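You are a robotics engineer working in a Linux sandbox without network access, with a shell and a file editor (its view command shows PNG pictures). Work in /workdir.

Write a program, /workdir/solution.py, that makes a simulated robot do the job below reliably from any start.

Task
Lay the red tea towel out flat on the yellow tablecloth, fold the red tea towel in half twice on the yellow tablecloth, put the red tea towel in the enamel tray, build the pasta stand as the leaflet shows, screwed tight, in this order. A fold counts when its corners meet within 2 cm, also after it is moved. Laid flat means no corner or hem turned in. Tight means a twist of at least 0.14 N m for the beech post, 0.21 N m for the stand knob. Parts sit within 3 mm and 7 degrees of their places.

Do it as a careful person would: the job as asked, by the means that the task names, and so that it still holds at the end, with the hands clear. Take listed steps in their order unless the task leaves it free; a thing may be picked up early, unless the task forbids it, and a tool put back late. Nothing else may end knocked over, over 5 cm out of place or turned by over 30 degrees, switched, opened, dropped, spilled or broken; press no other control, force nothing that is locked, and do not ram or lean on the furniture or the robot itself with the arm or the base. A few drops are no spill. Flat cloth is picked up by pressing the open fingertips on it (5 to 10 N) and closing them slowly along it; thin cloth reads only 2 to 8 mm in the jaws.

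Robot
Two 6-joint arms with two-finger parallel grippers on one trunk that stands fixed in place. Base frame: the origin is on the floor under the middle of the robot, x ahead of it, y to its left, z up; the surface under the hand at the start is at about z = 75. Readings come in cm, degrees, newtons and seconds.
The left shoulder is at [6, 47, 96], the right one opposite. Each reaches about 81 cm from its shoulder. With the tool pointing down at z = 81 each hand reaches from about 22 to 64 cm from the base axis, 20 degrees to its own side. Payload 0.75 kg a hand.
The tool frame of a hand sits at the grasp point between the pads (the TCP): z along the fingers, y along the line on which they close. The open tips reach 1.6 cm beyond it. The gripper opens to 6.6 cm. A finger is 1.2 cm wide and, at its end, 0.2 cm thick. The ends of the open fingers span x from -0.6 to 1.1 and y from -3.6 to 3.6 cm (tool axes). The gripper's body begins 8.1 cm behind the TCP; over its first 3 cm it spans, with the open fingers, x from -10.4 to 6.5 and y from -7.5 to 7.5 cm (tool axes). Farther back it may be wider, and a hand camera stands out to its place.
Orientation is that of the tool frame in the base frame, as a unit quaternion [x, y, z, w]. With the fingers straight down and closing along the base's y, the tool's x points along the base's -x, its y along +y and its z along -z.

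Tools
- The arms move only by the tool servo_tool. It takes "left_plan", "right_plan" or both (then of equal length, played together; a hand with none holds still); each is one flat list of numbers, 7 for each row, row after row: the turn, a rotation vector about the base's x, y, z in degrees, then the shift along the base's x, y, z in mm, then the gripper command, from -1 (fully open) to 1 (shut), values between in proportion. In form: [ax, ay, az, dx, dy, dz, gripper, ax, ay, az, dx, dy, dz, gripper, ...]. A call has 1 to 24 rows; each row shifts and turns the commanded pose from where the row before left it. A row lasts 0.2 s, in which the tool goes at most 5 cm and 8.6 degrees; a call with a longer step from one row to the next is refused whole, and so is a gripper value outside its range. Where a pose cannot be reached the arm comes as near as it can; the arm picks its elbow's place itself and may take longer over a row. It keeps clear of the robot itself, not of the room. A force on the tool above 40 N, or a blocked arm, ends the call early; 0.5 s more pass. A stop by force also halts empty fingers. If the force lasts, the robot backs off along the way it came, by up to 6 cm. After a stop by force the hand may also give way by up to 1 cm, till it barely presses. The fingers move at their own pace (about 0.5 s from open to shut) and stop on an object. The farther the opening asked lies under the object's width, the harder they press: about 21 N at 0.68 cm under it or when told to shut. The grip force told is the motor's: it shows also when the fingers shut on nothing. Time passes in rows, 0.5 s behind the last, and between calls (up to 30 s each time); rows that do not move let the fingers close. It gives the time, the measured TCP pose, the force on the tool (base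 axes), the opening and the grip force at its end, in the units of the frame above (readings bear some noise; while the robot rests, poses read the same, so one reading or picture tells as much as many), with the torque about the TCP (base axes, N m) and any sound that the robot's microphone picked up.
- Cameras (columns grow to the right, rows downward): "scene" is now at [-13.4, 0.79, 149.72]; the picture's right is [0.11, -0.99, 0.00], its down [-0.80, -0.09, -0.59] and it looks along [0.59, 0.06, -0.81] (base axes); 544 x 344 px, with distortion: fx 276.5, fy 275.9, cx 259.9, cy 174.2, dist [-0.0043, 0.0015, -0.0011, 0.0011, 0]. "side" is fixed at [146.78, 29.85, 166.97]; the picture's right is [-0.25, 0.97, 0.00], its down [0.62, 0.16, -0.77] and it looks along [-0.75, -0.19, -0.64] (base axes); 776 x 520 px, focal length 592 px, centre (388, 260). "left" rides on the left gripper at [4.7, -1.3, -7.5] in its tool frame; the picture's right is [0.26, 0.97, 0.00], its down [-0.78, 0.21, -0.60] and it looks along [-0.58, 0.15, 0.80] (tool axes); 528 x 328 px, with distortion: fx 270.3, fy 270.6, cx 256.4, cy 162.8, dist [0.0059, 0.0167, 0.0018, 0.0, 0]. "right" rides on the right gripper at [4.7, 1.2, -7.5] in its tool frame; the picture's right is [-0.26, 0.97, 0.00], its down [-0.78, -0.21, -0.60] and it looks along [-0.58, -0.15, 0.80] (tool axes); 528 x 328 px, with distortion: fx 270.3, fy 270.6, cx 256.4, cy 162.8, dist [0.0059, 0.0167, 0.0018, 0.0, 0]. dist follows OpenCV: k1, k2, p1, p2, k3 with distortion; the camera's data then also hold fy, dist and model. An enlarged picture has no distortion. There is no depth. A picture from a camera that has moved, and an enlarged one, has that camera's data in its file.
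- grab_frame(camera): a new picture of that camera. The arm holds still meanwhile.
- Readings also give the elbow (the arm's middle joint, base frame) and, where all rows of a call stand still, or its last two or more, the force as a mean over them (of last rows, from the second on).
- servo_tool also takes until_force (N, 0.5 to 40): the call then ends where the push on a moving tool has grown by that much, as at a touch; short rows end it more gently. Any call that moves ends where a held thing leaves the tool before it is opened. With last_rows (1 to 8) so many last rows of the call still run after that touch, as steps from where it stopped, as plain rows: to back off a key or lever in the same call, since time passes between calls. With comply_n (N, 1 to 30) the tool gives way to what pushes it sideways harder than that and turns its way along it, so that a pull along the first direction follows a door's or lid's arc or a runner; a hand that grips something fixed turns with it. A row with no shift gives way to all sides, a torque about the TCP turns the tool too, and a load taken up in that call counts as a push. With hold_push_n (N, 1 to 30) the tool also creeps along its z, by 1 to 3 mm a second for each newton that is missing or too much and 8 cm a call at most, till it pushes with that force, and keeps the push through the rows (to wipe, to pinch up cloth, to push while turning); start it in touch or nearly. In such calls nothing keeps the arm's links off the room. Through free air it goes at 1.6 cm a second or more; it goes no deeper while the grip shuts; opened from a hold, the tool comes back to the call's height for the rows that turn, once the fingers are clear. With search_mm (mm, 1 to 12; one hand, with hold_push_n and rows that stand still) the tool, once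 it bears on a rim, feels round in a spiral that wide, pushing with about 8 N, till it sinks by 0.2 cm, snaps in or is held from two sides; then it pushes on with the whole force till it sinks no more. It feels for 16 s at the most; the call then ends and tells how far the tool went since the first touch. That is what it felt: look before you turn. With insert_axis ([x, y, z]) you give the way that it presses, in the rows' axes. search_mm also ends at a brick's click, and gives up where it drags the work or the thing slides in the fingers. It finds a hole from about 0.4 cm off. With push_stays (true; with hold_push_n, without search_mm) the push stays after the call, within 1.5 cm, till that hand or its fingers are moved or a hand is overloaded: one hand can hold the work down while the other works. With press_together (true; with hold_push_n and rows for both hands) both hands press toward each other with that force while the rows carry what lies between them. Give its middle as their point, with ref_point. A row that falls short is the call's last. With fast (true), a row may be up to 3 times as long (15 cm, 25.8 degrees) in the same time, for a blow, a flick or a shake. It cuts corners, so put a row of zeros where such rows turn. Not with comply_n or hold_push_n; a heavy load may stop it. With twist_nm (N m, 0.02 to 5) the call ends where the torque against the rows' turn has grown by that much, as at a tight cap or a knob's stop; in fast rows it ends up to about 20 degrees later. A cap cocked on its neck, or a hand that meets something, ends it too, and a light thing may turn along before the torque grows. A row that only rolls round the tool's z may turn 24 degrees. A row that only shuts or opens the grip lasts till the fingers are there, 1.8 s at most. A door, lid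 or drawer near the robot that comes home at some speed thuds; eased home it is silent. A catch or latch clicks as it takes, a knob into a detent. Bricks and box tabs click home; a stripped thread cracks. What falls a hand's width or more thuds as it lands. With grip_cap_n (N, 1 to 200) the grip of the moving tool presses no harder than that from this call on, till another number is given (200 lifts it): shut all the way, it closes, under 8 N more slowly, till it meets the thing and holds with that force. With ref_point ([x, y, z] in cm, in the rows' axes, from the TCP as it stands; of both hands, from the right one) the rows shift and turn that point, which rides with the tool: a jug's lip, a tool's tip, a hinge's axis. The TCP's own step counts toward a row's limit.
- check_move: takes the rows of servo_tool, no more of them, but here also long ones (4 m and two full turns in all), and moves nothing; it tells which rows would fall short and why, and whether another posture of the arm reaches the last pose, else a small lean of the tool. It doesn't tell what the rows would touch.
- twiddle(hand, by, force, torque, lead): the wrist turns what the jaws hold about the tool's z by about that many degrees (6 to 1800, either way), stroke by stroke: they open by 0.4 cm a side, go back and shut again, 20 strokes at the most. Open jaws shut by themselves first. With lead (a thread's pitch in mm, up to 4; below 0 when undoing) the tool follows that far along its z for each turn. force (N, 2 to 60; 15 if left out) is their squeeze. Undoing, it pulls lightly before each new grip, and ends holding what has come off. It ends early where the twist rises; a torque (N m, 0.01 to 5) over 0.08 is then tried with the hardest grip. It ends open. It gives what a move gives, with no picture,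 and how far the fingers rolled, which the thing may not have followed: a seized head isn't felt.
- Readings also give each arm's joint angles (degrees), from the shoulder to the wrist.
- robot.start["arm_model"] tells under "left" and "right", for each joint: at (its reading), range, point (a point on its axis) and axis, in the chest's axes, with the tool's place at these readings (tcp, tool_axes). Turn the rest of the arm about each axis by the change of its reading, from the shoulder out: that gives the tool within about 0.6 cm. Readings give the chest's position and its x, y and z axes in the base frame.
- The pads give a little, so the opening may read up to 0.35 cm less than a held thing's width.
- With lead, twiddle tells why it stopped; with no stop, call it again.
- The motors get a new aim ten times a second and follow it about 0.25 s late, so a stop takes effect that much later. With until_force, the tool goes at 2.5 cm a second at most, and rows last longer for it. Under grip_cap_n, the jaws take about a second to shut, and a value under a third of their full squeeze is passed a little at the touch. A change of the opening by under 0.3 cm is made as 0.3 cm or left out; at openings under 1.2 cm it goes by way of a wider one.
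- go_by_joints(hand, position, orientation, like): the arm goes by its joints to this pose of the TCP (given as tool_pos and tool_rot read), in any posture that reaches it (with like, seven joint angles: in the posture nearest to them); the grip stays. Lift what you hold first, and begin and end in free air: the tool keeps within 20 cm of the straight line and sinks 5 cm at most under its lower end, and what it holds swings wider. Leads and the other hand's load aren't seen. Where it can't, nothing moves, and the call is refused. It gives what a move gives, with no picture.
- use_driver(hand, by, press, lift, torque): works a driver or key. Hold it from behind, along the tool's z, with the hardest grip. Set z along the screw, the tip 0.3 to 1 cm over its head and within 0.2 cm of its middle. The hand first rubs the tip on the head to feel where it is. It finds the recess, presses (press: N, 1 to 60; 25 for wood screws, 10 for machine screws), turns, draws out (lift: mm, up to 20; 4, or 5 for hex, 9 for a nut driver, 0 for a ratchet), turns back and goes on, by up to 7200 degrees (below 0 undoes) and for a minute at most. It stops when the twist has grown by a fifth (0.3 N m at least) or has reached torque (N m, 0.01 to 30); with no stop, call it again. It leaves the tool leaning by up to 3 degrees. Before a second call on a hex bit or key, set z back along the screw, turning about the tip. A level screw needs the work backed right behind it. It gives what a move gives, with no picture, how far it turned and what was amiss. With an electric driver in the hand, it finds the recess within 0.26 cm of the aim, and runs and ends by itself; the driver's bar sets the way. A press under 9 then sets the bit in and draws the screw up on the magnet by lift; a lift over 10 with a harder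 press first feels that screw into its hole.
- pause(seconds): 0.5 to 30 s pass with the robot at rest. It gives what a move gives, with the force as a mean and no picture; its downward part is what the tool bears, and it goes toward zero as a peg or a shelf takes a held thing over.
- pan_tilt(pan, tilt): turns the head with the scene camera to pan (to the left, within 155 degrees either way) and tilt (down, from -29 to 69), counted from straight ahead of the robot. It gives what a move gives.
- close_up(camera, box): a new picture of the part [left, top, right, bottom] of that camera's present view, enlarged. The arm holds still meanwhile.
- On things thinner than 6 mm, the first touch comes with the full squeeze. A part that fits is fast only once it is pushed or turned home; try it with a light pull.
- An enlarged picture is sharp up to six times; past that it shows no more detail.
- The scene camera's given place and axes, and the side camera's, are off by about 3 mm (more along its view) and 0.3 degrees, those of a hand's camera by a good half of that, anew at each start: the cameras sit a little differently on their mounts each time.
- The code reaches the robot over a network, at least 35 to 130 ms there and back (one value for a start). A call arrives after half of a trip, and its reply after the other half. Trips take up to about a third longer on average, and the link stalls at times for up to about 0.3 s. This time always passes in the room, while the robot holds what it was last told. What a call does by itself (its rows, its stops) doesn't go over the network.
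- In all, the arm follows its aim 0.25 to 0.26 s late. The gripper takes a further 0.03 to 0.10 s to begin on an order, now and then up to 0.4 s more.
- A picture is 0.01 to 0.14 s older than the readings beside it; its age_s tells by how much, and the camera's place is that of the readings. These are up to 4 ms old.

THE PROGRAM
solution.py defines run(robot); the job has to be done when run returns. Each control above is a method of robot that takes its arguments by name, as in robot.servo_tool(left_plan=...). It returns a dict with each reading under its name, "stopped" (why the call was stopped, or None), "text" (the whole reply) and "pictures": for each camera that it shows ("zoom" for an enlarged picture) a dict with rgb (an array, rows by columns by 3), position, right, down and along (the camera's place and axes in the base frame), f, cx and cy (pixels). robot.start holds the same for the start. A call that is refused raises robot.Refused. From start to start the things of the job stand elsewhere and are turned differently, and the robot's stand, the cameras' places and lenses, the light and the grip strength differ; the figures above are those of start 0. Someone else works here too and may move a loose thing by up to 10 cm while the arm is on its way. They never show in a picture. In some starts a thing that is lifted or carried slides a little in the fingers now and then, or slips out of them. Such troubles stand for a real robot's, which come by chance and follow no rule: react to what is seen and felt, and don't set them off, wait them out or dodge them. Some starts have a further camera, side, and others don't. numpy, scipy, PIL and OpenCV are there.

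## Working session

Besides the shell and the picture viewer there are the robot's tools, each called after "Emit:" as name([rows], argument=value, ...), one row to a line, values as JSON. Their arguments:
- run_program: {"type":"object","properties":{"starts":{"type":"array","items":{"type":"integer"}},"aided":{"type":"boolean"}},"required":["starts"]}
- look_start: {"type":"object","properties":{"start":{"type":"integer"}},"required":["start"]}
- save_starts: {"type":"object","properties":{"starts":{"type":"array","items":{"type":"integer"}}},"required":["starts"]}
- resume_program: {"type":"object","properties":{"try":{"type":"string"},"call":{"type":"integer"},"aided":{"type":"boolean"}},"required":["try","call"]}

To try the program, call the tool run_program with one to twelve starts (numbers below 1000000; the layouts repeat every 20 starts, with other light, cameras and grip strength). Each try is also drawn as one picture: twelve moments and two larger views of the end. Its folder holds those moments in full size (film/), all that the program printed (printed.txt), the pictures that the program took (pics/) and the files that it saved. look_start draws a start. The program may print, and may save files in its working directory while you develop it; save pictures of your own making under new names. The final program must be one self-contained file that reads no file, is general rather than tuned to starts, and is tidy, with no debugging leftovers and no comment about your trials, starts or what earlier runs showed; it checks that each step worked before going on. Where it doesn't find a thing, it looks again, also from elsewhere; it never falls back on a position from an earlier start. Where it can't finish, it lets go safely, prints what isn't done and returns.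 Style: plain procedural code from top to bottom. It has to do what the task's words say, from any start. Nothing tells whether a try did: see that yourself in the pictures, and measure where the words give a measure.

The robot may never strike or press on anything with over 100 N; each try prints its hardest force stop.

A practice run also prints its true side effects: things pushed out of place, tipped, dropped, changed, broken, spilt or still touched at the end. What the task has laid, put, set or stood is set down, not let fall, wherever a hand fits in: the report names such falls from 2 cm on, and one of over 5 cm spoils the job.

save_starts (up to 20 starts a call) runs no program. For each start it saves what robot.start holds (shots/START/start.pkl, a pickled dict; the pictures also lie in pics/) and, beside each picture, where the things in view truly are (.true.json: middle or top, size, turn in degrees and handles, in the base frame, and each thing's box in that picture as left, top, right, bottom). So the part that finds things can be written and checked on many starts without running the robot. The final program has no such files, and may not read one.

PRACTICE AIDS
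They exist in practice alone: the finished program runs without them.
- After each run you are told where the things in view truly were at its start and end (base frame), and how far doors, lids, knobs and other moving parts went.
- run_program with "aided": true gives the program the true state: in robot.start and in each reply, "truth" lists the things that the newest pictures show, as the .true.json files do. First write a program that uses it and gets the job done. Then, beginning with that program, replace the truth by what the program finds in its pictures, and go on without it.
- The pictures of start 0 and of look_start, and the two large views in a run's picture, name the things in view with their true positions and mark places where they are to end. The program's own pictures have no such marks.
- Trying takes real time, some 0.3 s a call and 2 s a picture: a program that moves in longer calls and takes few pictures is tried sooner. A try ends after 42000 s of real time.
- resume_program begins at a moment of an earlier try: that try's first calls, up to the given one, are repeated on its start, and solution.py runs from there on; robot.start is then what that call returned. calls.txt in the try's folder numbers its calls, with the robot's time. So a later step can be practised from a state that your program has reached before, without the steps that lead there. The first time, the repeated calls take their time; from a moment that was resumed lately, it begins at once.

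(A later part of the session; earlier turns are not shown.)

```bash
cd /workdir && cat src/dev.py src/x.py src/t3.py build.py mk.sh
```

```text
import pickle, base64, zlib, traceback, time
np.set_printoptions(precision=2, suppress=True, linewidth=200)
T0 = time.time()
def log(*a):
    with open('log.txt', 'a') as f:
        print(f"[{S.get('reply', {}).get('time_s', 0):.0f}#{S.get('calls', 0)} {time.time()-T0:.0f}]", *[round(x, 2) if isinstance(x, float) else x for x in a], file=f)
def lean_copy(x):
    if isinstance(x, dict):
        return {k: lean_copy(v) for k, v in x.items() if k not in ('robot', 'pictures', 'truth') and not isinstance(k, tuple) and not (k == 'rgb' and 'eye' in x)}
    if isinstance(x, list): return [lean_copy(v) for v in x]
    return x
def checkpoint(name):
    pickle.dump(lean_copy(S), open(f'cp_{name}.pkl', 'wb')); log('checkpoint', name)
def dump(name, x):
    pickle.dump(x, open(name + '.pkl', 'wb'))
LIMIT = 900
_call = call
def call(name, **args):
    if time.time() - T0 > LIMIT: checkpoint('limit'); raise RuntimeError('time limit')
    r = _call(name, **args)
    S['calls'] = S.get('calls', 0) + 1
    if 'truth' in r: S['truth'] = r['truth']
    if r.get('stopped'): log('  stopped:', name, str(r['stopped'])[:150])
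    return r
def truth(name=None):
    t = S['truth']; t = t['things'] if isinstance(t, dict) else t
    return t if name is None else next((o for o in t if name in o['name']), None)
def resume(robot):
    if not STATE: return False
    S.clear(); S.update(pickle.loads(zlib.decompress(base64.b64decode(STATE)))); S['robot'] = robot
    S.setdefault('held', {}); S.setdefault('built', []); S.setdefault('filled', []); S.setdefault('strays', set()); S.setdefault('aim', {h: forward(h, S['q'][h] + S['slack'][h])[1] for h in HANDS})
    return True
def keep(name, pic):
    dump(f"pic_{S['calls']:04d}_{name}", {k: v for k, v in pic.items() if not isinstance(k, tuple)})
    return pic
_look = look
def look(camera, *a, **k):
    return keep(camera, _look(camera, *a, **k))
_follow = follow
def follow(ways, *a, **k):
    before = {h: (S['q'][h].copy(), S['slack'][h].copy()) for h in ways}
    r = _follow(ways, *a, **k)
    with open('moves.pkl', 'ab') as f:
        pickle.dump((S['calls'], before, {h: np.array(w) for h, w in ways.items()}, {h: (S['q'][h], S['slack'][h], S['force'][h], r[h + '_moment']) for h in ways}, k), f)
    return r
def text2(r):
    for l in r['text'].split('\n'):
        if any(k in l.lower() for k in ('sound', 'click', 'crack', 'thud', 'heard')): log('   |', l[:200])
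def begin(robot, hands=HANDS):
    if resume(robot): return
    setup(robot); mount_cameras(robot.start); survey()
    log({k: v[0] for k, v in S['parts'].items()})
    for hand in hands:
        r = calibrate(hand, VIEWS[hand]); log(hand, len(r) // 6, S['errors'][hand], float(np.sqrt((r ** 2).mean())))
        park(hand)
    checkpoint('cal')
OFF = vec(0.4, 0.25, 0)
def tc():
    t = truth('tea towel'); c = np.array(t['own_corners'])[[1, 2, 3, 0]] + OFF
    return c
def tw(name, seen=None, side=False):
    if side: sv(name)
    try:
        t = truth('tea towel'); c = tc()
        log(name, *[' '.join(f'{v:.1f}' for v in p) + ' |' for p in c], 'open', t['lies_open'], 'top', t['top_z'], '' if seen is None else 'seen ' + ' '.join('-' if p is None else '(%.1f %.1f)' % tuple((p[0] if isinstance(p, tuple) else p)[:2]) for p in seen))
    except Exception as e: log(name, 'no truth', seen)
def errs(name, pairs=((0, 1), (3, 2), (0, 3), (1, 2), (0, 2), (1, 3))):
    t = tc(); log('   ERR', name, *[f"{a}{b}:{np.linalg.norm(t[a] - t[b]):.1f}({(t[a] - t[b])[0]:.1f},{(t[a] - t[b])[1]:.1f})" for a, b in pairs])
def sv(name):
    if not S.get('noside'):
        try: dump(f"pic_{S['calls']+1:04d}_{name}_s", call('close_up', camera='side', box=[330, 130, 690, 371])['pictures']['zoom']['rgb'])
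        except Exception as e: log(e)
def hs(name=''):
    log('   ', name, *[f"{h} {tips(h).round(1)} t{np.degrees(pose(h)[1][2, 1]):.2f} o{S['opening'][h]} F{S['force'][h].round(1)}" for h in S.get('hs', HANDS)])
def fresh(robot):
    old = pickle.loads(zlib.decompress(base64.b64decode(STATE)))
    setup(robot); mount_cameras(robot.start)
    for k in ('errors', 'mount', 'parts'): S[k] = old[k]
    follow(lines({'left': [(shoulder('left') + vec(27, 12, 3), tool(20))], 'right': [(shoulder('right') + vec(22, 33, 3), tool(50))]}, 4.5)); point_head(8, 50)
def again(robot, calls):
    # resume at any call: calibration from the stored state, readings from robot.start
    resume(robot); note(robot.start); S['calls'] = calls
    for h in HANDS:
        S['slack'][h] = np.zeros(6); S['grip'][h] = 0 if S['opening'][h] < 1.5 else S['opening'][h]
def tp(name):
    if name == 'rod':
        h = truth('hub'); rods = [o for o in S['truth'] if 'rod' in o['name'] and o['centre'][2] > 80]
        return h and log('   rods', *[f"{bearing(vec(*o['centre']) - h['centre']):.0f}:{ROD + FACE - apart(o['centre'], h['centre']):.2f}/{o['tilt']}" for o in rods])
    for o in S['truth']:
        if name in o['name']: log('   true', o['name'], np.array(o['centre']) + OFF, {k: v for k, v in o.items() if k not in ('name', 'centre', 'size', 'box')})
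def sz(name, p, r=15):
    try:
        c = prepared(call('grab_frame', camera='side')['pictures']['side']) if 'side' not in S['lens'] else S['lens']['side']
        S['lens']['side'] = c; u = project(c, p); w = max(r * c['f'] / norm(p - c['eye']), 44)
        dump(f"pic_{S['calls']+1:04d}_{name}_s", call('close_up', camera='side', box=[int(u[0] - 1.49 * w), int(u[1] - w), int(u[0] + 1.49 * w), int(u[1] + w)])['pictures']['zoom']['rgb'])
    except Exception as e: log(e)
def text(r): log('   |', ' '.join(l for l in r['text'].split('\n') if not any(k in l for k in ('_tool_', 'elbow', 'joint', 'chest', 'head pan', 'time_s', 'right_')))[:600])
def top_check(pattern, lengths, over):
    c = see_towel()['corners']; total = lengths - 2 * (c[1:3, 0] - S['edge'] + 0.5)
    sides, top = overhang([b[::-1] for b in pattern], total - 0.7 - over)
    log('TOP', top, 'bottom', over, 'total', total, 'sides', sides[:, 1])
def errs(name):
    t = tc(); d = {(a, b): t[a] - t[b] for a, b in ((0, 1), (3, 2), (0, 3), (1, 2), (0, 2), (1, 3))}
    d = {k: v for k, v in d.items() if norm(v) < 12}; w = max([norm(v) for v in d.values()] + [0]); name += " W%.1f" % w; d = {k: v for k, v in d.items() if len(d) < 6 or k[0] == 0}
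    if d: log('   ERR', name, *[f"{a}{b}:{norm(v):.1f}({v[0]:.1f},{v[1]:.1f})" for (a, b), v in d.items()])
def close2(drifts, push, gentle):
    for _ in range(3):
        openings = np.linspace(max(S["opening"][hand] for hand in drifts), 1.9, 9)
        if bear({hand: sum((row((ORIGIN, LEVEL), ((a - b) * drift, LEVEL), b) for a, b in zip(openings, openings[1:])), []) for hand, drift in drifts.items()}, push):
            break
    follow(lines({hand: [(pose(hand)[0] + 0.3 * UP, pose(hand)[1])] for hand in drifts}), rest=0)
    S["grip"].update(dict.fromkeys(drifts, 0))
    call("servo_tool", **{hand + "_plan": still([0]) for hand in drifts})
    hs('shut')
def errs(name):
    t = tc(); d = {(a, b): t[a] - t[b] for a, b in ((0, 1), (3, 2), (0, 3), (1, 2), (0, 2), (1, 3))}
    d = {k: v for k, v in d.items() if norm(v) < 12}; w = max([norm(v) for v in d.values()] + [0]); name += " W%.1f" % w; d = {k: v for k, v in d.items() if len(d) < 6 or k[0] == 0}
    if d: log('   ERR', name, *[f"{a}{b}:{norm(v):.1f}({v[0]:.1f},{v[1]:.1f},{v[2]:.1f})" for (a, b), v in d.items()])
def film(*names):
    global tw
    tw0 = tw
    def tw(name, *a):
        tw0(name, *a)
        if name in names: look('scene', box_corners((18, 42), (11, 47), (TABLE - 3, TABLE + 3)))
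import os
try: START = int(os.getcwd().split('start')[-1])
except ValueError: START = 0
def peek(on):
    if on: look('left')
def views(corner, yaw):
    # the corner stack from two sides
    for a in (-50, -110):
        R = tool(yaw + a); p = at_height(corner, TABLE + 6.5) + 0.0 * heading(yaw + a)
        travel({'left': fingertips('left', p, 5, yaw + a, 0)}, TABLE + 7, opening=OPEN); look('left'); tw('before')
LIMIT = 5200
K = START % 20 + 10 * (START // 20 % 2)
SPARE[1] = [vec(0.85, 1.45), vec(0.6, 1.7)][K % 2]
BITE[2] = (3.6, 3.9, 4.2)[K % 3]
SPARE[2] = vec(1, 1) * (0.2, -0.2)[K // 2 % 2]
SLACK = (0.6, 1.2)[K // 4 % 2]
_lay = lay_flat
def lay_flat():
    if not S.get('said'): S['said'] = 1; log('VARIANT', SPARE[1][1], BITE[2], '%4.1f' % SPARE[2][0], SLACK)
    return _lay()
_attempt = attempt
def attempt(step, *a, tries=3):
    return _attempt(step, *a, tries=1 if step is fold_and_stow else 5 if step is lay_flat else 1 if step is draw_into_tray else tries)
def state(name, yaw):
    c = tc(); e = c - c[0]; o, l = e @ heading(yaw + 90), e @ heading(yaw); w = max(norm(a - b) for a in c for b in c)
    log('STATE %-5s o%5.1f%5.1f%5.1f l%5.1f%5.1f%5.1f z%4.1f%4.1f W%3.1f' % (name, *o[1:], *l[1:], *e[2:, 2], w)); return o, l, e[:, 2], w
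def even_up_in_tray():
    middle, yaw = see_tray(); off = at_height(middle - OFF - truth('tray').get('centre', truth('tray').get('top')), 0); log('off', off)
    o, l, z, w = state('in', yaw)
    if w > 6: return
    for k in range(3):
        gap = o[:3].max() - o[3]
        if gap > 0.8:
            inset = max(0.25, gap - 1.4)
            even_up(at_height(tc()[3] + off, 75.4), yaw - 90, by=gap - inset + SLACK, inset=inset); look('left'); o, l, z, w = state('jog', yaw)
        if z[3] > 1.0:
            pat(at_height(tc()[3] + off, 75.4), heading(yaw - 135)); o, l, z, w = state('pat', yaw)
        if w < 1.5 or gap <= 0.8: break
    views(tc()[3] + off, yaw - 90); tw('end')
import sys,zlib,base64,pickle
# build.py exp [checkpoint.pkl]
parts=['core','vision','parts','cloth','towel','stand','main']
import os
s=''.join(open(f'src/{p}.py').read() for p in parts if os.path.exists(f'src/{p}.py'))
if len(sys.argv)>1:
    st=''
    if len(sys.argv)>2:
        raw=open(sys.argv[2],'rb').read();st=base64.b64encode(zlib.compress(raw)).decode();print('call',pickle.loads(raw)['calls'])
    s+=open('src/dev.py').read()+f'STATE={st!r}\n'+open(f'src/{sys.argv[1]}.py').read()
open('solution.py','w').write(s);compile(s,'solution.py','exec')
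#!/bin/sh
# mk.sh EXP [cp]: x.py + exp
cat src/x.py src/$1.py > src/_e.py && python3 build.py _e ${2:-runs/011_start0/cp_cal.pkl}
```

```bash
cd /workdir && cat src/vision.py
```

```text
# ---------------------------------------------------------------- pictures

def prepared(picture):
    pic = dict(picture)
    pic["eye"] = np.array(pic["position"], float)
    pic["axes"] = Rotation.from_matrix(np.array([pic["right"], pic["down"], pic["along"]], float).T).as_matrix()
    pic["size"] = vec(*pic["rgb"].shape[1::-1])
    return pic


def project(pic, points):
    """Pixel places (whole numbers are pixel middles) of points in the base frame."""
    c = (np.asarray(points, float) - pic["eye"]) @ pic["axes"]
    depth = np.maximum(c[..., 2], 0.5)
    x, y = c[..., 0] / depth, c[..., 1] / depth
    if pic.get("dist") is not None:
        k1, k2, p1, p2, k3 = pic["dist"]
        r2 = np.minimum(x * x + y * y, 4)
        s = 1 + r2 * (k1 + r2 * (k2 + r2 * k3))
        x, y = x * s + 2 * p1 * x * y + p2 * (r2 + 2 * x * x), y * s + p1 * (r2 + 2 * y * y) + 2 * p2 * x * y
    return np.stack([pic["cx"] - 0.5 + pic["f"] * x, pic["cy"] - 0.5 + pic.get("fy", pic["f"]) * y], -1)


def rays(pic, pixels):
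    pixels = np.asarray(pixels, float)
    K = np.array([[pic["f"], 0, pic["cx"] - 0.5], [0, pic.get("fy", pic["f"]), pic["cy"] - 0.5], [0, 0, 1]])
    dist = np.array(pic["dist"], float) if pic.get("dist") is not None else None
    xy = cv2.undistortPoints(pixels.reshape(-1, 1, 2), K, dist).reshape(pixels.shape)
    return unit(np.concatenate([xy, np.ones_like(xy[..., :1])], -1) @ pic["axes"].T)


def on_level(pic, pixels, z):
    """Where the lines of sight through pixels meet the height z."""
    d = rays(pic, pixels)
    return pic["eye"] + d * ((z - pic["eye"][2]) / d[..., 2:])


def sample(image, pixels):
    shape = pixels.shape[:-1]
    flat = pixels.reshape(shape[0], -1, 2).astype(np.float32)
    out = cv2.remap(image, flat[..., 0], flat[..., 1], cv2.INTER_LINEAR, borderMode=cv2.BORDER_REPLICATE)
    return out.reshape(shape + image.shape[2:])


def inside(pic, pixels, margin=0):
    return ((pixels >= margin) & (pixels <= pic["size"] - 1 - margin)).all(-1)


# ---------------------------------------------------------------- shapes and their edges

def across(axis):
    """Two unit vectors at right angles to axis and to each other."""
    u = unit(np.cross(axis, np.eye(3)[np.argmin(abs(axis))]))
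    return u, np.cross(axis, u)


def drum(a, b, radius, rims=(1, 1), sides=True):
    """A cylinder from a to b; rims tells which of its ends show as edges."""
    a, b = np.array(a, float), np.array(b, float)
    axis = unit(b - a)
    u, v = across(axis)
    angles = np.arange(16) * np.pi / 8
    normals = np.vstack([np.outer(np.cos(angles), u) + np.outer(np.sin(angles), v), axis, -axis])
    offsets = normals @ a + np.r_[np.full(16, radius * 0.97), norm(b - a), 0]
    return dict(circles=[(c, axis, radius) for c, shown in zip((a, b), rims) if shown],
                tubes=[(a, b, radius)] if sides else [], hull=(normals, offsets))


def ring(centre, axis, radius):
    return dict(circles=[(np.array(centre, float), np.array(axis, float), radius)])


def octagon(radius, low, high):
    """An upright eight-sided block; radius goes to the middle of its faces."""
    corners = np.array([heading(22.5 + 45 * k) for k in range(8)]) * radius / np.cos(np.pi / 8)
    lines = [(corners[k] + z * UP, corners[k - 1] + z * UP) for k in range(8) for z in (low, high)]
    lines += [(c + low * UP, c + high * UP) for c in corners]
    normals = np.array([heading(45 * k) for k in range(8)] + [UP, -UP])
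    return dict(lines=lines, hull=(normals, np.r_[np.full(8, radius), high, -low]))


def block(corners):
    """The convex body round the corners; it only hides things."""
    faces = np.unique(ConvexHull(corners).equations.round(6), axis=0)
    return dict(hull=(faces[:, :3], -faces[:, 3]))


def placed(shapes, p, R):
    """The shapes turned by R and shifted by p."""
    out = []
    for s in shapes:
        t = dict(circles=[(R @ c + p, R @ n, r) for c, n, r in s.get("circles", ())],
                 tubes=[(R @ a + p, R @ b + p, r) for a, b, r in s.get("tubes", ())],
                 lines=[(R @ a + p, R @ b + p) for a, b in s.get("lines", ())])
        if "hull" in s:
            normals = s["hull"][0] @ R.T
            t["hull"] = normals, s["hull"][1] + normals @ p
        out.append(t)
    return out


def hidden(points, eye, shapes):
    """Which points have one of the shapes between them and the eye."""
    out = np.zeros(len(points), bool)
    for s in shapes:
        if "hull" in s:
            normals, offsets = s["hull"]
            room = offsets - 0.015 - points @ normals.T
            speed = (eye - points) @ normals.T
            t = room / np.where(abs(speed) < 1e-9, 1e-9, speed)
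            enter = np.where(speed < 0, t, 0).max(1).clip(0)
            leave = np.where(speed >= 0, t, 1).min(1).clip(None, 1)
            out |= enter < leave
    return out


def edges(pic, shapes, covers=(), spacing=5):
    """Points on the visible edges of shapes, their pixels, and the edges' normals in the picture."""
    eye, points, ways = pic["eye"], [np.zeros((0, 3))], [np.zeros((0, 3))]

    def count(length, at):
        return int(np.clip(length * pic["f"] / max(norm(at - eye), 3) / spacing, 4, 120))

    for s in shapes:
        lines = list(s.get("lines", ()))
        for a, b, r in s.get("tubes", ()):
            axis = unit(b - a)
            toward = eye - a - axis * ((eye - a) @ axis)
            c = min(r / (norm(toward) + 1e-9), 1)
            for side in (-1, 1):
                offset = r * (c * unit(toward) + side * np.sqrt(1 - c * c) * np.cross(axis, unit(toward)))
                lines.append((a + offset, b + offset))
        for a, b in lines:
            n = count(norm(b - a), (a + b) / 2)
            points.append(a + np.outer((np.arange(n) + 0.5) / n, b - a))
            ways.append(np.tile(unit(b - a), (n, 1)))
        for c, axis, r in s.get("circles", ()):
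            u, v = across(axis)
            angles = np.linspace(0, 2 * np.pi, max(16, count(6.3 * r, c)), endpoint=False)
            points.append(c + r * (np.outer(np.cos(angles), u) + np.outer(np.sin(angles), v)))
            ways.append(np.outer(-np.sin(angles), u) + np.outer(np.cos(angles), v))
    points, ways = np.vstack(points), np.vstack(ways)
    pixels = project(pic, points)
    keep = inside(pic, pixels, 3) & ~hidden(points, eye, [*shapes, *covers, *pic.get("covers", ())])
    points, ways, pixels = points[keep], ways[keep], pixels[keep]
    along = unit(project(pic, points + 0.01 * ways) - pixels)
    return points, pixels, along[:, ::-1] * (1, -1)


def slopes(pic, blur=1.2):
    """The picture's colour gradients, in a scale that weighs dark and bright parts alike."""
    if ("slopes", blur) not in pic:
        rgb = np.sqrt(pic["rgb"].astype(np.float32) + 8)
        grey = rgb.mean(-1)
        layers = cv2.GaussianBlur(np.dstack([grey, 1.5 * (rgb[..., 0] - rgb[..., 1]), 1.2 * (rgb[..., 1] - rgb[..., 2])]), (0, 0), blur)
        pic["slopes", blur] = [cv2.Sobel(layers, cv2.CV_32F, *d, scale=blur / 8) for d in ((1, 0), (0, 1))]
    return pic["slopes", blur]


def edge_strength(pic, pixels, normals, blur=1.2):
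    """How clearly an edge with the given normal runs through each pixel, from 0 to 1."""
    gx, gy = (sample(g, pixels) for g in slopes(pic, blur))
    nx, ny = normals[..., :1], normals[..., 1:]
    through = np.linalg.norm(gx * nx + gy * ny, axis=-1)
    aside = np.linalg.norm(gy * nx - gx * ny, axis=-1)
    strength = np.maximum(through - 1.2 * aside, 0)
    return strength / (strength + 0.22), through


def best_shift(pic, pixels, normals, reach):
    """The shift of up to reach pixels that lays most of the given edge points on edges."""
    step = max(1.5, reach / 14)
    blur = max(1.2, round(step * 0.7))
    line = np.arange(-reach, reach + 0.1, step)
    shifts = np.stack(np.meshgrid(line, line), -1).reshape(-1, 2)
    every = slice(None, None, len(pixels) // 200 + 1)
    score = edge_strength(pic, shifts[:, None] + pixels[every], normals[None, every], blur)[0].mean(1)
    return shifts[np.argmax(score * (1 - 0.1 * (shifts ** 2).sum(1) / reach ** 2))], step


def fit(pics, shapes, p, R, loose, reach, covers=(), frame=LEVEL):
    """Moves the shapes from the pose p, R onto the edges in the pictures.

    loose gives how far off the pose may be along (cm) and about (degrees) the axes of frame, and
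    reach how far to search (cm). Returns the pose, the share of the outline that was found, and how
    firmly the edges hold each of the six ways to move.
    """
    loose = np.array(loose, float) + 1e-4
    p0, R0, x = np.array(p, float), R, np.zeros(6)
    reaches = [reach * pic["f"] / norm(p0 - pic["eye"]) for pic in pics]
    share, widths = 0.0, None
    for turn in range(10):
        p, R = p0 + frame @ x[:3], rot(frame @ x[3:]) @ R0
        now = placed(shapes, p, R)
        rows, gaps, weights, found = [], [], [], []
        for k, pic in enumerate(pics):
            points, pixels, normals = edges(pic, now, covers)
            if len(points) < 8:
                continue
            moves = [np.tile(a, (len(points), 1)) for a in frame.T] + [np.radians(np.cross(a, points - p)) for a in frame.T]
            rows.append(np.stack([((project(pic, points + 0.01 * m) - pixels) * normals).sum(1) * 100 for m in moves], 1))
            if turn == 0:
                shift, step = best_shift(pic, pixels, normals, max(reaches[k], 3))
                widths = max(widths or 0, 3 * step, min(reaches[k] / 3, 14))
                gaps.append(normals @ shift)
                weights.append(np.ones(len(points)))
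                continue
            width = max(widths * 0.7 ** (turn - 1), 2.0)
            offsets = np.arange(-np.ceil(2 * width), np.ceil(2 * width) + 0.1, 0.5)
            strength, slope = edge_strength(pic, pixels[:, None] + offsets[:, None] * normals[:, None], normals[:, None])
            peak = (slope >= np.roll(slope, 1, 1)) & (slope >= np.roll(slope, -1, 1))
            peak[:, [0, -1]] = False
            best = np.argmax(peak * strength * np.exp(-0.5 * (offsets / width) ** 2), 1)
            each = np.arange(len(points))
            a, b, c = (slope[each, np.clip(best + d, 0, len(offsets) - 1)] for d in (-1, 0, 1))
            gap = offsets[best] + 0.25 * np.clip((a - c) / (a - 2 * b + c - 1e-9), -1, 1)
            weight = (peak * strength)[each, best]
            gaps.append(gap)
            weights.append(weight ** 2 / (1 + (2 * gap / width) ** 2))
            found.append((weight > 0.25) & (abs(gap) < 2))
        if not rows:
            return p0, R0, 0.0, np.zeros((6, 6))
        A, gaps, weights = np.vstack(rows), np.concatenate(gaps), np.concatenate(weights) * 0.5
        prior, firmness = 1 / loose ** 2, A.T @ (A * weights[:, None])
        x += np.linalg.solve(firmness + np.diag(prior), A.T @ (weights * gaps) - prior * x)
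        share = float(np.concatenate(found).mean()) if found else 0.0
    return p0 + frame @ x[:3], rot(frame @ x[3:]) @ R0, share, firmness


# ---------------------------------------------------------------- the hands as the cameras see them

def finger_edges(opening):
    lines = []
    for side in (-1, 1):
        near, far, root, outer, back = (vec(x, side * (opening / 2 + y), z) for x, y, z in (
            (0.84, 0, 1.6), (-0.13, 0, 1.6), (-1.76, 0.45, -3), (0.84, 0.17, 1.6), (1.41, 1.4, -1.2)))
        lines += [(near + 0.15 * (far - near), far + 0.15 * (near - far)),
                  (far + 0.06 * (root - far), root), (outer + 0.06 * (back - outer), back)]
    return [dict(lines=lines)]


def finger_bodies(opening):
    bodies = []
    for side in (-1, 1):
        for corners in ([(0.95, -0.08, 1.72), (-0.25, -0.08, 1.72), (0.95, 0.3, 1.72), (-0.25, 0.3, 1.72), (2.2, 0.1, -3),
                         (1.9, 2.4, -3), (-1.9, 0.35, -3), (-1.9, 2.4, -3), (-3.0, 0.6, -6.2), (-3.0, 3, -6.2), (0, 0.6, -6.2)],
                        [(x, y, z) for y in (0.45, 2.6) for x, z in ((1.6, -2.5), (2.6, -3.8), (2.9, -4.6), (2.7, -5.6), (1.6, -7), (-1, -7))]):
            bodies.append(block([(x, side * (opening / 2 + y), z) for x, y, z in corners]))
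    return bodies


def box_corners(xs, ys, zs):
    return [(x, y, z) for x in xs for y in ys for z in zs]


def hand_bodies(hand):
    """What of a hand and its forearm may hide things from another camera."""
    p, R = pose(hand)
    elbow = vec(*S["reply"][hand + "_elbow"])
    bodies = finger_bodies(S["opening"][hand]) + [
        block(box_corners((-3, 3), (-7.7, 7.7), (-10, -7))), block(box_corners((-3.5, 3.5), (-3.5, 3.5), (-23, -9))),
        block(box_corners((-10.8, -3), (-2.6, 2.6), (-14, -7.5))), block(box_corners((3, 6.6), (-2.6, 2.6), (-10, -6.8)))]
    arm = [drum(p - 20 * R[:, 2], elbow, 4, (0, 0), False), drum(elbow, shoulder(hand), 4, (0, 0), False)]
    return placed(bodies, p, R) + arm


def mount_cameras(start):
    """Where each hand camera sits on its tool: as it is told, and as it is, judged by the fingers that it shows."""
    for hand in HANDS:
        pic = prepared(start["pictures"][hand])
        p, R, _ = forward(hand, S["q"][hand])
        told = R.T @ (pic["eye"] - p), R.T @ pic["axes"]
        S["mount"][hand] = dict(told=told, eye=told[0], axes=told[1], tries=[])
        S["lens"][hand] = pic
    S["lens"]["scene"] = prepared(start["pictures"]["scene"])


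def check_mount(hand, pic):
    """Corrects the camera's place on the tool by where the open fingers lie in its picture."""
    mount = S["mount"][hand]
    view = dict(pic, eye=mount["told"][0], axes=mount["axes"], covers=())
    off, _, share, _ = fit([view], finger_edges(S["opening"][hand]), ORIGIN, LEVEL, (0.3, 0.3, 0.3, 0, 0, 0), 0.7)
    if share > 0.75:
        mount["tries"].append(mount["told"][0] - off)
        mount["eye"] = np.median(mount["tries"], 0)


def aimed(camera, picture):
    """A picture with its camera where that really is, and with the hands that may hide things in it."""
    pic = prepared(picture)
    if camera == "scene":
        pic["covers"] = hand_bodies("left") + hand_bodies("right")
        return pic
    mount = S["mount"][camera]
    R = pic["axes"] @ mount["told"][1].T
    pic["q"] = inverse(camera, pic["eye"] - R @ mount["told"][0], R, S["q"][camera], forward)[0]
    pic["hand"], pic["opening"], pic["others"] = camera, S["opening"][camera], hand_bodies(other(camera))
    return mounted(pic)


def mounted(pic):
    """Sets a hand camera's picture where the arm model puts that camera."""
    mount, (p, R, _) = S["mount"][pic["hand"]], actual(pic["hand"], pic["q"])
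    pic["eye"], pic["axes"] = p + R @ mount["eye"], R @ mount["axes"]
    pic["covers"] = placed(finger_bodies(pic["opening"]), p, R) + pic["others"]
    return pic


def other(hand):
    return HANDS[1 - HANDS.index(hand)]


def whole_view(camera):
    """The camera's whole view as it stands now, without taking a picture."""
    if camera == "scene":
        return S["lens"]["scene"]
    p, R = pose(camera)
    return dict(S["lens"][camera], eye=p + R @ S["mount"][camera]["eye"], axes=R @ S["mount"][camera]["axes"])


def look(camera, points=None, margin=1.0):
    """A new picture; with points, enlarged to show them and margin cm round them."""
    if points is not None:
        view, points = whole_view(camera), np.atleast_2d(points)
        pixels = project(view, points)
        room = margin * view["f"] / norm(points.mean(0) - view["eye"])
        low, high = np.maximum(pixels.min(0) - room, 0), np.minimum(pixels.max(0) + room, view["size"])
        share = max(((high - low) / view["size"]).max(), 1 / 6)
        if share < 0.85:
            size = share * view["size"]
            corner = np.clip((low + high - size) / 2, 0, view["size"] - size)
            box = [int(v) for v in np.r_[corner, corner + size].round()]
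            return aimed(camera, call("close_up", camera=camera, box=box)["pictures"]["zoom"])
    return aimed(camera, call("grab_frame", camera=camera)["pictures"][camera])


def point_head(pan, tilt):
    call("pan_tilt", pan=pan, tilt=tilt)
    S["lens"]["scene"] = prepared(call("grab_frame", camera="scene")["pictures"]["scene"])


def viewpoint(hand, target, yaw, lean, distance, slant=22):
    """The tool pose from which the hand camera has target at that distance, clear of the fingers."""
    R = tool(yaw, lean)
    eye = S["mount"][hand]["eye"]
    way = unit(vec(-np.tan(np.radians(slant)), -eye[1] / 9, 1))
    return target - R @ (eye + distance * way), R


def park(*hands, height=TABLE + 20):
    """Takes hands up and out of the scene camera's way."""
    sides = {hand: np.sign(shoulder(hand)[1]) for hand in hands or HANDS}
    travel({hand: (shoulder(hand) + vec(25, 8 * side, 9), tool(15 * side)) for hand, side in sides.items()}, height)
```

```bash
cd /workdir && cat src/parts.py src/cloth.py
```

```text
# ---------------------------------------------------------------- the parts of the stand

def stack(*pieces):
    """Cylinders on the z axis, each as (from, to, radius, rims)."""
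    return [drum(low * UP, high * UP, radius, rims) for low, high, radius, rims in pieces]


FACE = 2.95  # from the middle of the hub to its faces
# Each part has its own z along its axis, and its origin at its lower end (a rod: in its middle).
SHAPES = dict(
    foot=stack((0.05, 1.9, 6.5, (1, 1)), (2.0, 3.35, 0.4, (1, 0))),
    hub=[octagon(FACE, 0, 2.2), ring(2.2 * UP, UP, 0.61)] + [ring(FACE * heading(45 * k) + 1.1 * UP, heading(45 * k), 0.49) for k in range(8)],
    washer=stack((0, 0.4, 1.3, (1, 1))) + [ring(0.4 * UP, UP, 0.35)],
    knob=stack((0, 1.2, 0.98, (1, 0)), (1.65, 2.55, 1.49, (1, 1))),
    post=stack((0, 20, 1.1, (1, 1)), (20, 22.1, 0.6, (0, 1)), (22.1, 23.7, 0.27, (0, 1))),
    rod=stack((-7.1, 7.1, 0.5, (1, 1))))
LYING = ("post", "rod")
BEYOND = dict(post=stack((-4, -0.3, 1.1, (0, 0)), (20.3, 24, 1.1, (0, 0))),  # where the sides of a long part must have ended
              rod=stack((-10.5, -7.6, 0.5, (0, 0)), (7.6, 10.5, 0.5, (0, 0))))
SPOTS = dict(  # points on each part whose colour tells it from other things
    foot=[4 * heading(45 * k) + 2 * UP for k in range(8)], hub=[1.7 * heading(45 * k) + 2.2 * UP for k in range(8)],
    washer=[0.85 * heading(45 * k) + 0.4 * UP for k in range(8)], knob=[0.9 * heading(45 * k) + 2.3 * UP for k in range(8)],
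    post=[z * UP for z in range(2, 18, 2)], rod=[z * UP for z in np.linspace(-6, 6, 8)])
CLEAR = dict(foot=0.62, hub=0.55, washer=0.72, knob=0.68, post=0.66, rod=0.72)  # the share of its outline that a part has to show
USUAL = dict(foot=0.9, hub=0.9, washer=1.7, knob=0.9, post=2.7, rod=2.1)  # height of the origin over the table as the kit is laid out


def lying(yaw):
    """The axes of a part that lies level and points toward yaw."""
    return rot(yaw * UP) @ rot((0, 90, 0))


def extent(kind, p, R):
    """Points that span the part."""
    return np.array([c + r * side * a for s in placed(SHAPES[kind], p, R) for c, n, r in s["circles"] for a in across(n) for side in (-1, 1)])


def top_view(pic, z, cell, area):
    """The picture laid on the level z: its rows run along x and its columns along y. Also the places and which of them it shows."""
    x, y = np.meshgrid(np.arange(*area[0], cell), np.arange(*area[1], cell), indexing="ij")
    points = np.dstack([x, y, np.full_like(x, z)])
    pixels = project(pic, points)
    return sample(pic["rgb"], pixels), points, inside(pic, pixels, 1)


def seen_area(pic, z):
    corners = on_level(pic, np.array([(0, 0), (1, 0), (0, 1), (1, 1)]) * pic["size"], z)
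    return [(max(corners[:, k].min(), low), min(corners[:, k].max(), high)) for k, (low, high) in enumerate(((15, 80), (-50, 78)))]


def candidates(pic, kind, count):
    """The poses of a part whose outlines fit the picture's edges best."""
    z, cell = TABLE + USUAL[kind], dict(post=0.25, foot=0.25, rod=0.17).get(kind, 0.14)
    level = z + SPOTS[kind][0][2] * (kind not in LYING)
    rgb, points, shown = top_view(pic, level, cell, seen_area(pic, level))
    gx, gy = slopes(dict(rgb=rgb), 1.3)
    field = ((gy + 1j * gx) ** 2).sum(-1) * shown
    field /= abs(field) + 0.04
    middle = at_height(points[shown].mean(0), z)
    poses = dict(post=[lying(a) for a in range(0, 360, 3)], rod=[lying(a) for a in range(0, 180, 3)],
                 hub=[rot(a * UP) for a in (0, 15, 30)]).get(kind, [LEVEL])
    size = [cv2.getOptimalDFTSize(n + 180) for n in field.shape]
    spectrum, best, which = fft.fft2(field.astype(np.complex64), size), np.zeros(field.shape), np.zeros(field.shape, int)
    for k, R in enumerate(poses):
        pattern, total = np.zeros(size, np.complex64), None
        for shapes, weight in ((SHAPES[kind], 1), (BEYOND.get(kind, ()), -1)):
            _, pixels, normals = edges(dict(pic, covers=()), placed(shapes, middle, R), spacing=1.5)
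            if len(pixels):
                at, total = on_level(pic, pixels, level), total or len(pixels)
                along = unit(on_level(pic, pixels + normals[:, ::-1] * (0.1, -0.1), level) - at)
                cells = tuple(np.round((at - middle)[:, :2] / cell).astype(int).T)
                np.add.at(pattern, cells, -weight * (along[:, 0] + 1j * along[:, 1]) ** 2 / total)
        score = fft.ifft2(spectrum * fft.fft2(pattern).conj()).real[:field.shape[0], :field.shape[1]]
        which[score > best] = k
        best = np.maximum(best, score)
    found = []
    rows, columns = np.nonzero((best == cv2.dilate(best, np.ones((9, 9)))) & (best > 0.15))
    for k in np.argsort(-best[rows, columns])[:400]:
        p, R = at_height(points[rows[k], columns[k]], z), poses[which[rows[k], columns[k]]]
        if len(found) < count and not any(overlap(kind, (p, R), f) for f in found) and right_colour(pic, kind, p, R):
            found.append((p, R, best[rows[k], columns[k]]))
    return [f for f in found if inside(pic, project(pic, extent(kind, *f[:2]))).all()]


def overlap(kind, a, b):
    gap = a[0] - b[0]
    if kind in LYING:
        return abs(gap @ a[1][:, 2]) < 12 and norm(np.cross(gap, a[1][:, 2])) < 1.6 or norm(gap) < 2
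    return norm(gap) < 2


def colour(pic, kind, p, R):
    """Of the points on a part: brightness, and green and blue as shares of red."""
    pixels = project(pic, p + np.array(SPOTS[kind]) @ R.T)
    r, g, b = sample(pic["rgb"], pixels[:, None])[:, 0].T + 5.0
    return r, g / r, b / r


def right_colour(pic, kind, p, R):
    bright, green, blue = (np.median(c) for c in colour(pic, kind, p, R))
    if kind == "knob":
        return np.sort(colour(pic, kind, p, R)[1])[-3] < 0.7 and blue > 0.6 * green
    if kind in LYING:
        return bright > 110 and 0.66 < green < 1.02 and blue < 0.93 * green
    if kind == "foot":
        return bright > 120 and blue > 0.75
    hole = project(pic, p + np.array([0.15 * heading(90 * k) * k / 2 + SPOTS[kind][0][2] * UP for k in range(5)]) @ R.T)
    return green > 0.6 and sample(pic["rgb"], hole[:, None])[..., 0].min() < 0.62 * bright


def refine(pics, kind, p, R, reach=0.5, sink=0.0, covers=()):
    """The pose of a part that stands or lies level, from pictures, and the share of its outline found."""
    spin = dict(hub=10, post=4, rod=5).get(kind, 0)
    return fit(pics, SHAPES[kind], p, R, (1, 1, sink, 0, 0, spin), reach, covers)[:3]


def search(pics, kind, count=1, taken=()):
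    """Finds up to count parts of a kind in pictures of the scene camera, and checks each in a close-up."""
    hopes = sorted((c for pic in pics for c in candidates(pic, kind, count + len(taken) + 4)), key=lambda c: -c[2])
    found, tried, views = [], list(taken), []
    for p, R, _ in hopes:
        if len(found) == count or len(tried) > len(taken) + count + 3 or any(overlap(kind, (p, R), t) for t in tried):
            continue
        tried.append((p, R))
        points = extent(kind, p, R)
        view = next((v for v in views if inside(v, project(v, points), 8).all()), None) or look("scene", points, 3)
        views.append(view)
        p, R, share = refine([view], kind, p, R)
        if share > CLEAR[kind] and right_colour(view, kind, p, R):
            found.append((p, R))
    return found


def shapes_of(name):
    """The foot goes with all that is built on it."""
    return SHAPES[kind_of(name)] + (S["built"] if name == "foot" else [])


def known_shapes(but=None):
    return [s for name, (p, R) in S["parts"].items() if name != but for s in placed(shapes_of(name), p, R)]


def kind_of(name):
    return name.split()[0]


# ---------------------------------------------------------------- finding the arms' errors

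def sight(pic, reach):
    """Notes where the known parts put the camera of a hand's picture."""
    centre = np.mean([p for p, _ in S["parts"].values()], 0)
    shapes, tries = placed(known_shapes(), -centre, LEVEL), []
    for roll in (0, -2.5, 2.5, -5, 5)[:5 if reach > 1.5 else 1]:
        tries.append(fit([pic], shapes, centre, rot(roll * pic["axes"][:, 2]), (1, 1, 1, 4, 4, 4), reach))
    p, R, share, firmness = fit([pic], shapes, *max(tries, key=lambda t: t[2])[:2], (2, 2, 2, 6, 6, 6), 0.2)
    values, vectors = np.linalg.eigh(firmness)
    weight = vectors * np.sqrt(1 / (1 / np.maximum(values, 1e-6) + 0.06 ** 2))
    pic["sight"] = (R.T @ (pic["eye"] - p) + centre, R.T @ pic["axes"], centre, weight) if share > 0.5 else None
    return share


def solve_errors(hand):
    """The errors of an arm that explain best where its camera was seen to be."""
    mount = S["mount"][hand]
    likely = vec(0.7, 1, 1, 2, 2, 2, 0.6, 0.6, 0.6, 0.4, 0.4, 0.6, 0.6, 0.6)

    def misfit(errors):
        out = [errors / likely]
        for pic in S["sights"][hand]:
            if pic["sight"]:
                eye, axes, centre, weight = pic["sight"]
                p, R, _ = actual(hand, pic["q"], errors)
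                turn = R @ mount["axes"] @ axes.T
                out.append(np.r_[turn @ (centre - eye) + p + R @ mount["eye"] - centre, rotvec(turn)] @ weight)
        return np.concatenate(out)

    result = least_squares(misfit, S["errors"][hand], loss="soft_l1", f_scale=2)
    S["errors"][hand] = result.x
    return result.fun[14:]


def calibrate(hand, views):
    """Looks at the known parts from several postures and works out the arm's errors."""
    centre = np.mean([p for p, _ in S["parts"].values()], 0)
    for dx, dy, yaw, lean, distance in views:
        p, R = viewpoint(hand, centre + vec(dx, dy, 0), yaw, lean, distance)
        p = drawn_in(hand, p, R, 2.5)
        if posture(hand, p, R) is not None:
            travel({hand: (p, R)}, step=4.0)
            pic = look(hand)
            check_mount(hand, pic)
            sure = sum(bool(old["sight"]) for old in S["sights"][hand]) > 1
            sight(mounted(pic), 1.2 if sure else 2.5)
            S["sights"][hand].append(pic)
            solve_errors(hand)
    for pic in S["sights"][hand]:
        sight(mounted(pic), 0.6)
    return solve_errors(hand)


HEAD = 8, 50  # pan and tilt from which the scene camera sees the whole work area


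def table_views():
    """Pictures of the scene camera that cover the whole work area."""
    return [look("scene", box_corners((22, 70), ys, (TABLE,))) for ys in ((-44, 16), (6, 66))]


def survey():
    """Finds all parts of the stand."""
    park()
    point_head(*HEAD)
    views, S["parts"] = table_views(), {}
    for kind in SHAPES:
        for k, found in enumerate(search(views, kind, 8 if kind == "rod" else 1)):
            S["parts"][f"rod {k}" if kind == "rod" else kind] = found


VIEWS = dict(right=((3, 0, 0, 0, 25), (3, 2, 95, 0, 25), (3, 10, 50, 30, 30), (0, -6, -35, 10, 22), (5, -2, 130, 0, 23), (5, 0, -60, -10, 27), (0, 10, 75, 40, 28)),
             left=((3, 10, -50, 0, 24), (3, 10, -120, 5, 26), (0, 8, -80, 30, 34), (3, 13, 5, 0, 25), (3, 10, -40, 30, 30), (3, 14, -90, 0, 27), (3, 14, -165, 0, 25)))


# ---------------------------------------------------------------- seeing the towel

AREA, CELL = ((16, 80), (-2, 76)), 0.2
TOWEL = (38.0, 28.0)
TRAY, RIM = (24.6, 19.1), 2.9


def disc(radius):
    n = 2 * int(round(radius / CELL)) + 1
    return cv2.getStructuringElement(cv2.MORPH_ELLIPSE, (n, n))


def cells(points):
    """Rows and columns in a map of the area."""
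    return (np.asarray(points)[..., :2] - vec(AREA[0][0], AREA[1][0])) / CELL


def places(cells, z=TABLE):
    xy = np.asarray(cells) * CELL + vec(AREA[0][0], AREA[1][0])
    return np.concatenate([xy, np.full_like(xy[..., :1], z)], -1)


def largest(mask):
    """The outline of the largest patch of a map, as rows and columns."""
    outlines = cv2.findContours(mask.astype(np.uint8), cv2.RETR_EXTERNAL, cv2.CHAIN_APPROX_NONE)[0]
    return max(outlines, key=cv2.contourArea)[:, 0, ::-1] if outlines else np.zeros((0, 2), int)


def filled(outline, like):
    return cv2.fillPoly(np.zeros(like.shape[:2], np.uint8), [np.round(outline[:, ::-1]).astype(np.int32)], 1) > 0


def tints(rgb, shown):
    """How much redder, bluer and lighter than the tablecloth each place is."""
    r, g, b = np.log(cv2.GaussianBlur(rgb.astype(np.float32) + 6, (0, 0), 0.7)).transpose(2, 0, 1)
    yellow = shown & (r - g < 0.35) & (g - b > 0.2) & (r > 4.7)
    return [c - np.median(c[yellow if yellow.any() else shown]) for c in (r - g, b - g, r)]


def table_map(pic, z=TABLE + 0.2):
    """Maps of where the picture shows the towel and the bare tablecloth."""
    rgb, _, shown = top_view(pic, z, CELL, AREA)
    redder, bluer, lighter = tints(rgb, shown)
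    red = shown & (redder > 0.3) & (bluer > 0.12) & (lighter > -1.1)
    checks = largest(cv2.morphologyEx(red.astype(np.uint8), cv2.MORPH_CLOSE, disc(1.3)))
    towel = np.zeros_like(red)
    if len(checks) > 40:
        core = filled(checks, red)
        near = cv2.dilate(core.astype(np.uint8), disc(1.8)) > 0
        usual = np.median(bluer[core])
        pale = (bluer > 0.55 * usual) & (bluer < usual + 0.09) & (lighter > -0.33)
        towel = filled(largest(cv2.morphologyEx((core | near & pale).astype(np.uint8), cv2.MORPH_OPEN, disc(0.2))), red)
    bare = shown & (abs(redder) < 0.2) & (bluer < 0.13 + 0.25 * np.minimum(lighter, 0))
    return dict(towel=towel, red=red, bare=bare, shown=shown, rgb=rgb, tints=(redder, bluer, lighter))


def four_corners(outline):
    """The four points of an outline that span the most of it, counter-clockwise from above."""
    hull = outline[ConvexHull(outline).vertices].astype(float)
    gap = hull[None] - hull[:, None]
    side = gap[:, :, None, 0] * gap[:, None, :, 1] - gap[:, :, None, 1] * gap[:, None, :, 0]
    a, c = np.unravel_index(np.argmax(side.max(2) - side.min(2)), side.shape[:2])
    return hull[[a, side[a, c].argmin(), c, side[a, c].argmax()]]


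def corner_at(outline, guess, a, b):
    """The corner near guess whose edges leave it along a and b, and how much of its tip is missing; or None."""
    near = outline[np.linalg.norm(outline - guess, axis=1) < 10]
    if len(near) < 30:
        return None
    tip, sides = near[np.argmin(near @ (a + b))], []
    for along, inward in ((a, b), (b, a)):
        far, off = (outline - tip) @ along, (outline - tip) @ inward
        on = (far > 3) & (far < 8) & (abs(off) < 3)
        if on.sum() < 12:
            return None
        slope, first = np.polyfit(far[on], off[on], 1)
        sides.append((tip + first * inward, along + slope * inward))
    (p, u), (q, v) = sides
    corner = p + u * np.linalg.lstsq(np.c_[u, -v], q - p, rcond=None)[0][0]
    return corner, np.linalg.norm(near - corner, axis=1).min()


def sharp_corners(outline, corners):
    """The corners of a four-sided outline more exactly, and the most that is missing of their tips."""
    found = [corner_at(outline, corners[k], unit(corners[k - 1] - corners[k]), unit(corners[k - 3] - corners[k])) or (corners[k], 9.0) for k in range(4)]
    return np.array([p if cut < 2 else corner for (p, cut), corner in zip(found, corners)]), max(cut for _, cut in found)


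def sides_of(corners):
    return np.linalg.norm(np.roll(corners, -1, 0) - corners, axis=1)


def free_area(m):
    """Where the table begins along x, and where the board with the stand's parts ends along y."""
    _, bluer, lighter = m["tints"]
    seen = m["shown"] & ~(cv2.dilate(m["towel"].astype(np.uint8), disc(1.0)) > 0)
    found = []
    for axis, tint, box in ((0, lighter, ((17, 8), (30, 60))), (1, lighter / 3 - bluer, ((30, -1), (56, 20)))):
        (top, left), (bottom, right) = cells(box).astype(int)
        steps = np.ma.masked_array(cv2.Sobel(cv2.GaussianBlur(tint, (0, 0), 1.5), -1, axis, 1 - axis), ~seen)[top:bottom, left:right]
        found.append(box[0][axis] + CELL * np.argmax(steps.filled(0).mean(1 - axis)) + 0.3)
    return found


def rim_near(blue, outline):
    """How well the tray's rim fits the blue places round that outline, and the tray's middle and the way its length points."""
    box = cv2.boxPoints(cv2.minAreaRect(outline.astype(np.float32)))
    best = at_height(places(box.mean(0)), TABLE), wrap(bearing(max(box[1] - box[0], box[2] - box[1], key=norm)) - 45, 180) + 45
    for step in (0.5, 0.15):
        line = np.arange(-6, 7) * step
        tries = [(best[0] + vec(x, y, 0), best[1] + 2 * a) for x in line for y in line for a in line[::2]]
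        scores = sample(cv2.GaussianBlur(blue, (0, 0), 0.8 * step / CELL), cells([border(*t, TRAY, 2) for t in tries])[..., ::-1]).mean(1)
        best = tries[np.argmax(scores)]
    return scores.max(), best


def tray_in(pic):
    """The middle of the tray, empty or with the towel in it, and the way its length points; or None."""
    m = table_map(pic, TABLE + RIM)
    redder, bluer, lighter = m["tints"]
    white = m["shown"] & (bluer > 0.2) & (redder < 0.02) & (lighter > -0.45) & ~m["towel"]
    found = [(0.04, None)]
    for dish in (white.astype(np.uint8), cv2.morphologyEx((white | m["towel"]).astype(np.uint8), cv2.MORPH_CLOSE, disc(1.5))):
        outline = largest(cv2.morphologyEx(dish, cv2.MORPH_OPEN, disc(1.5)))
        if len(outline) > 200 and (filled(outline, white) & white).sum() > 60 / CELL ** 2:
            blue = bluer - redder - lighter / 3
            found.append(rim_near(np.clip(blue - np.median(blue[filled(outline, white) & white]), 0, 0.3) * ~m["towel"], outline))
    log('rim', [round(float(f[0]), 3) for f in found])
    return max(found, key=lambda f: f[0])[1]


def rectangle(middle, yaw, size):
    """Corners counter-clockwise from the near right one."""
    return middle + np.array([a * size[0] * heading(yaw) + b * size[1] * heading(yaw + 90) for a, b in ((-1, -1), (1, -1), (1, 1), (-1, 1))]) / 2


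def border(middle, yaw, size, gap=0.0):
    """Points along the sides of a rectangle, but not within gap of its corners."""
    corners = rectangle(middle, yaw, size)
    ends = [(a + gap * unit(b - a), b - gap * unit(b - a)) for a, b in zip(corners, np.roll(corners, -1, 0))]
    return np.vstack([np.linspace(a, b, 14) for a, b in ends])
```

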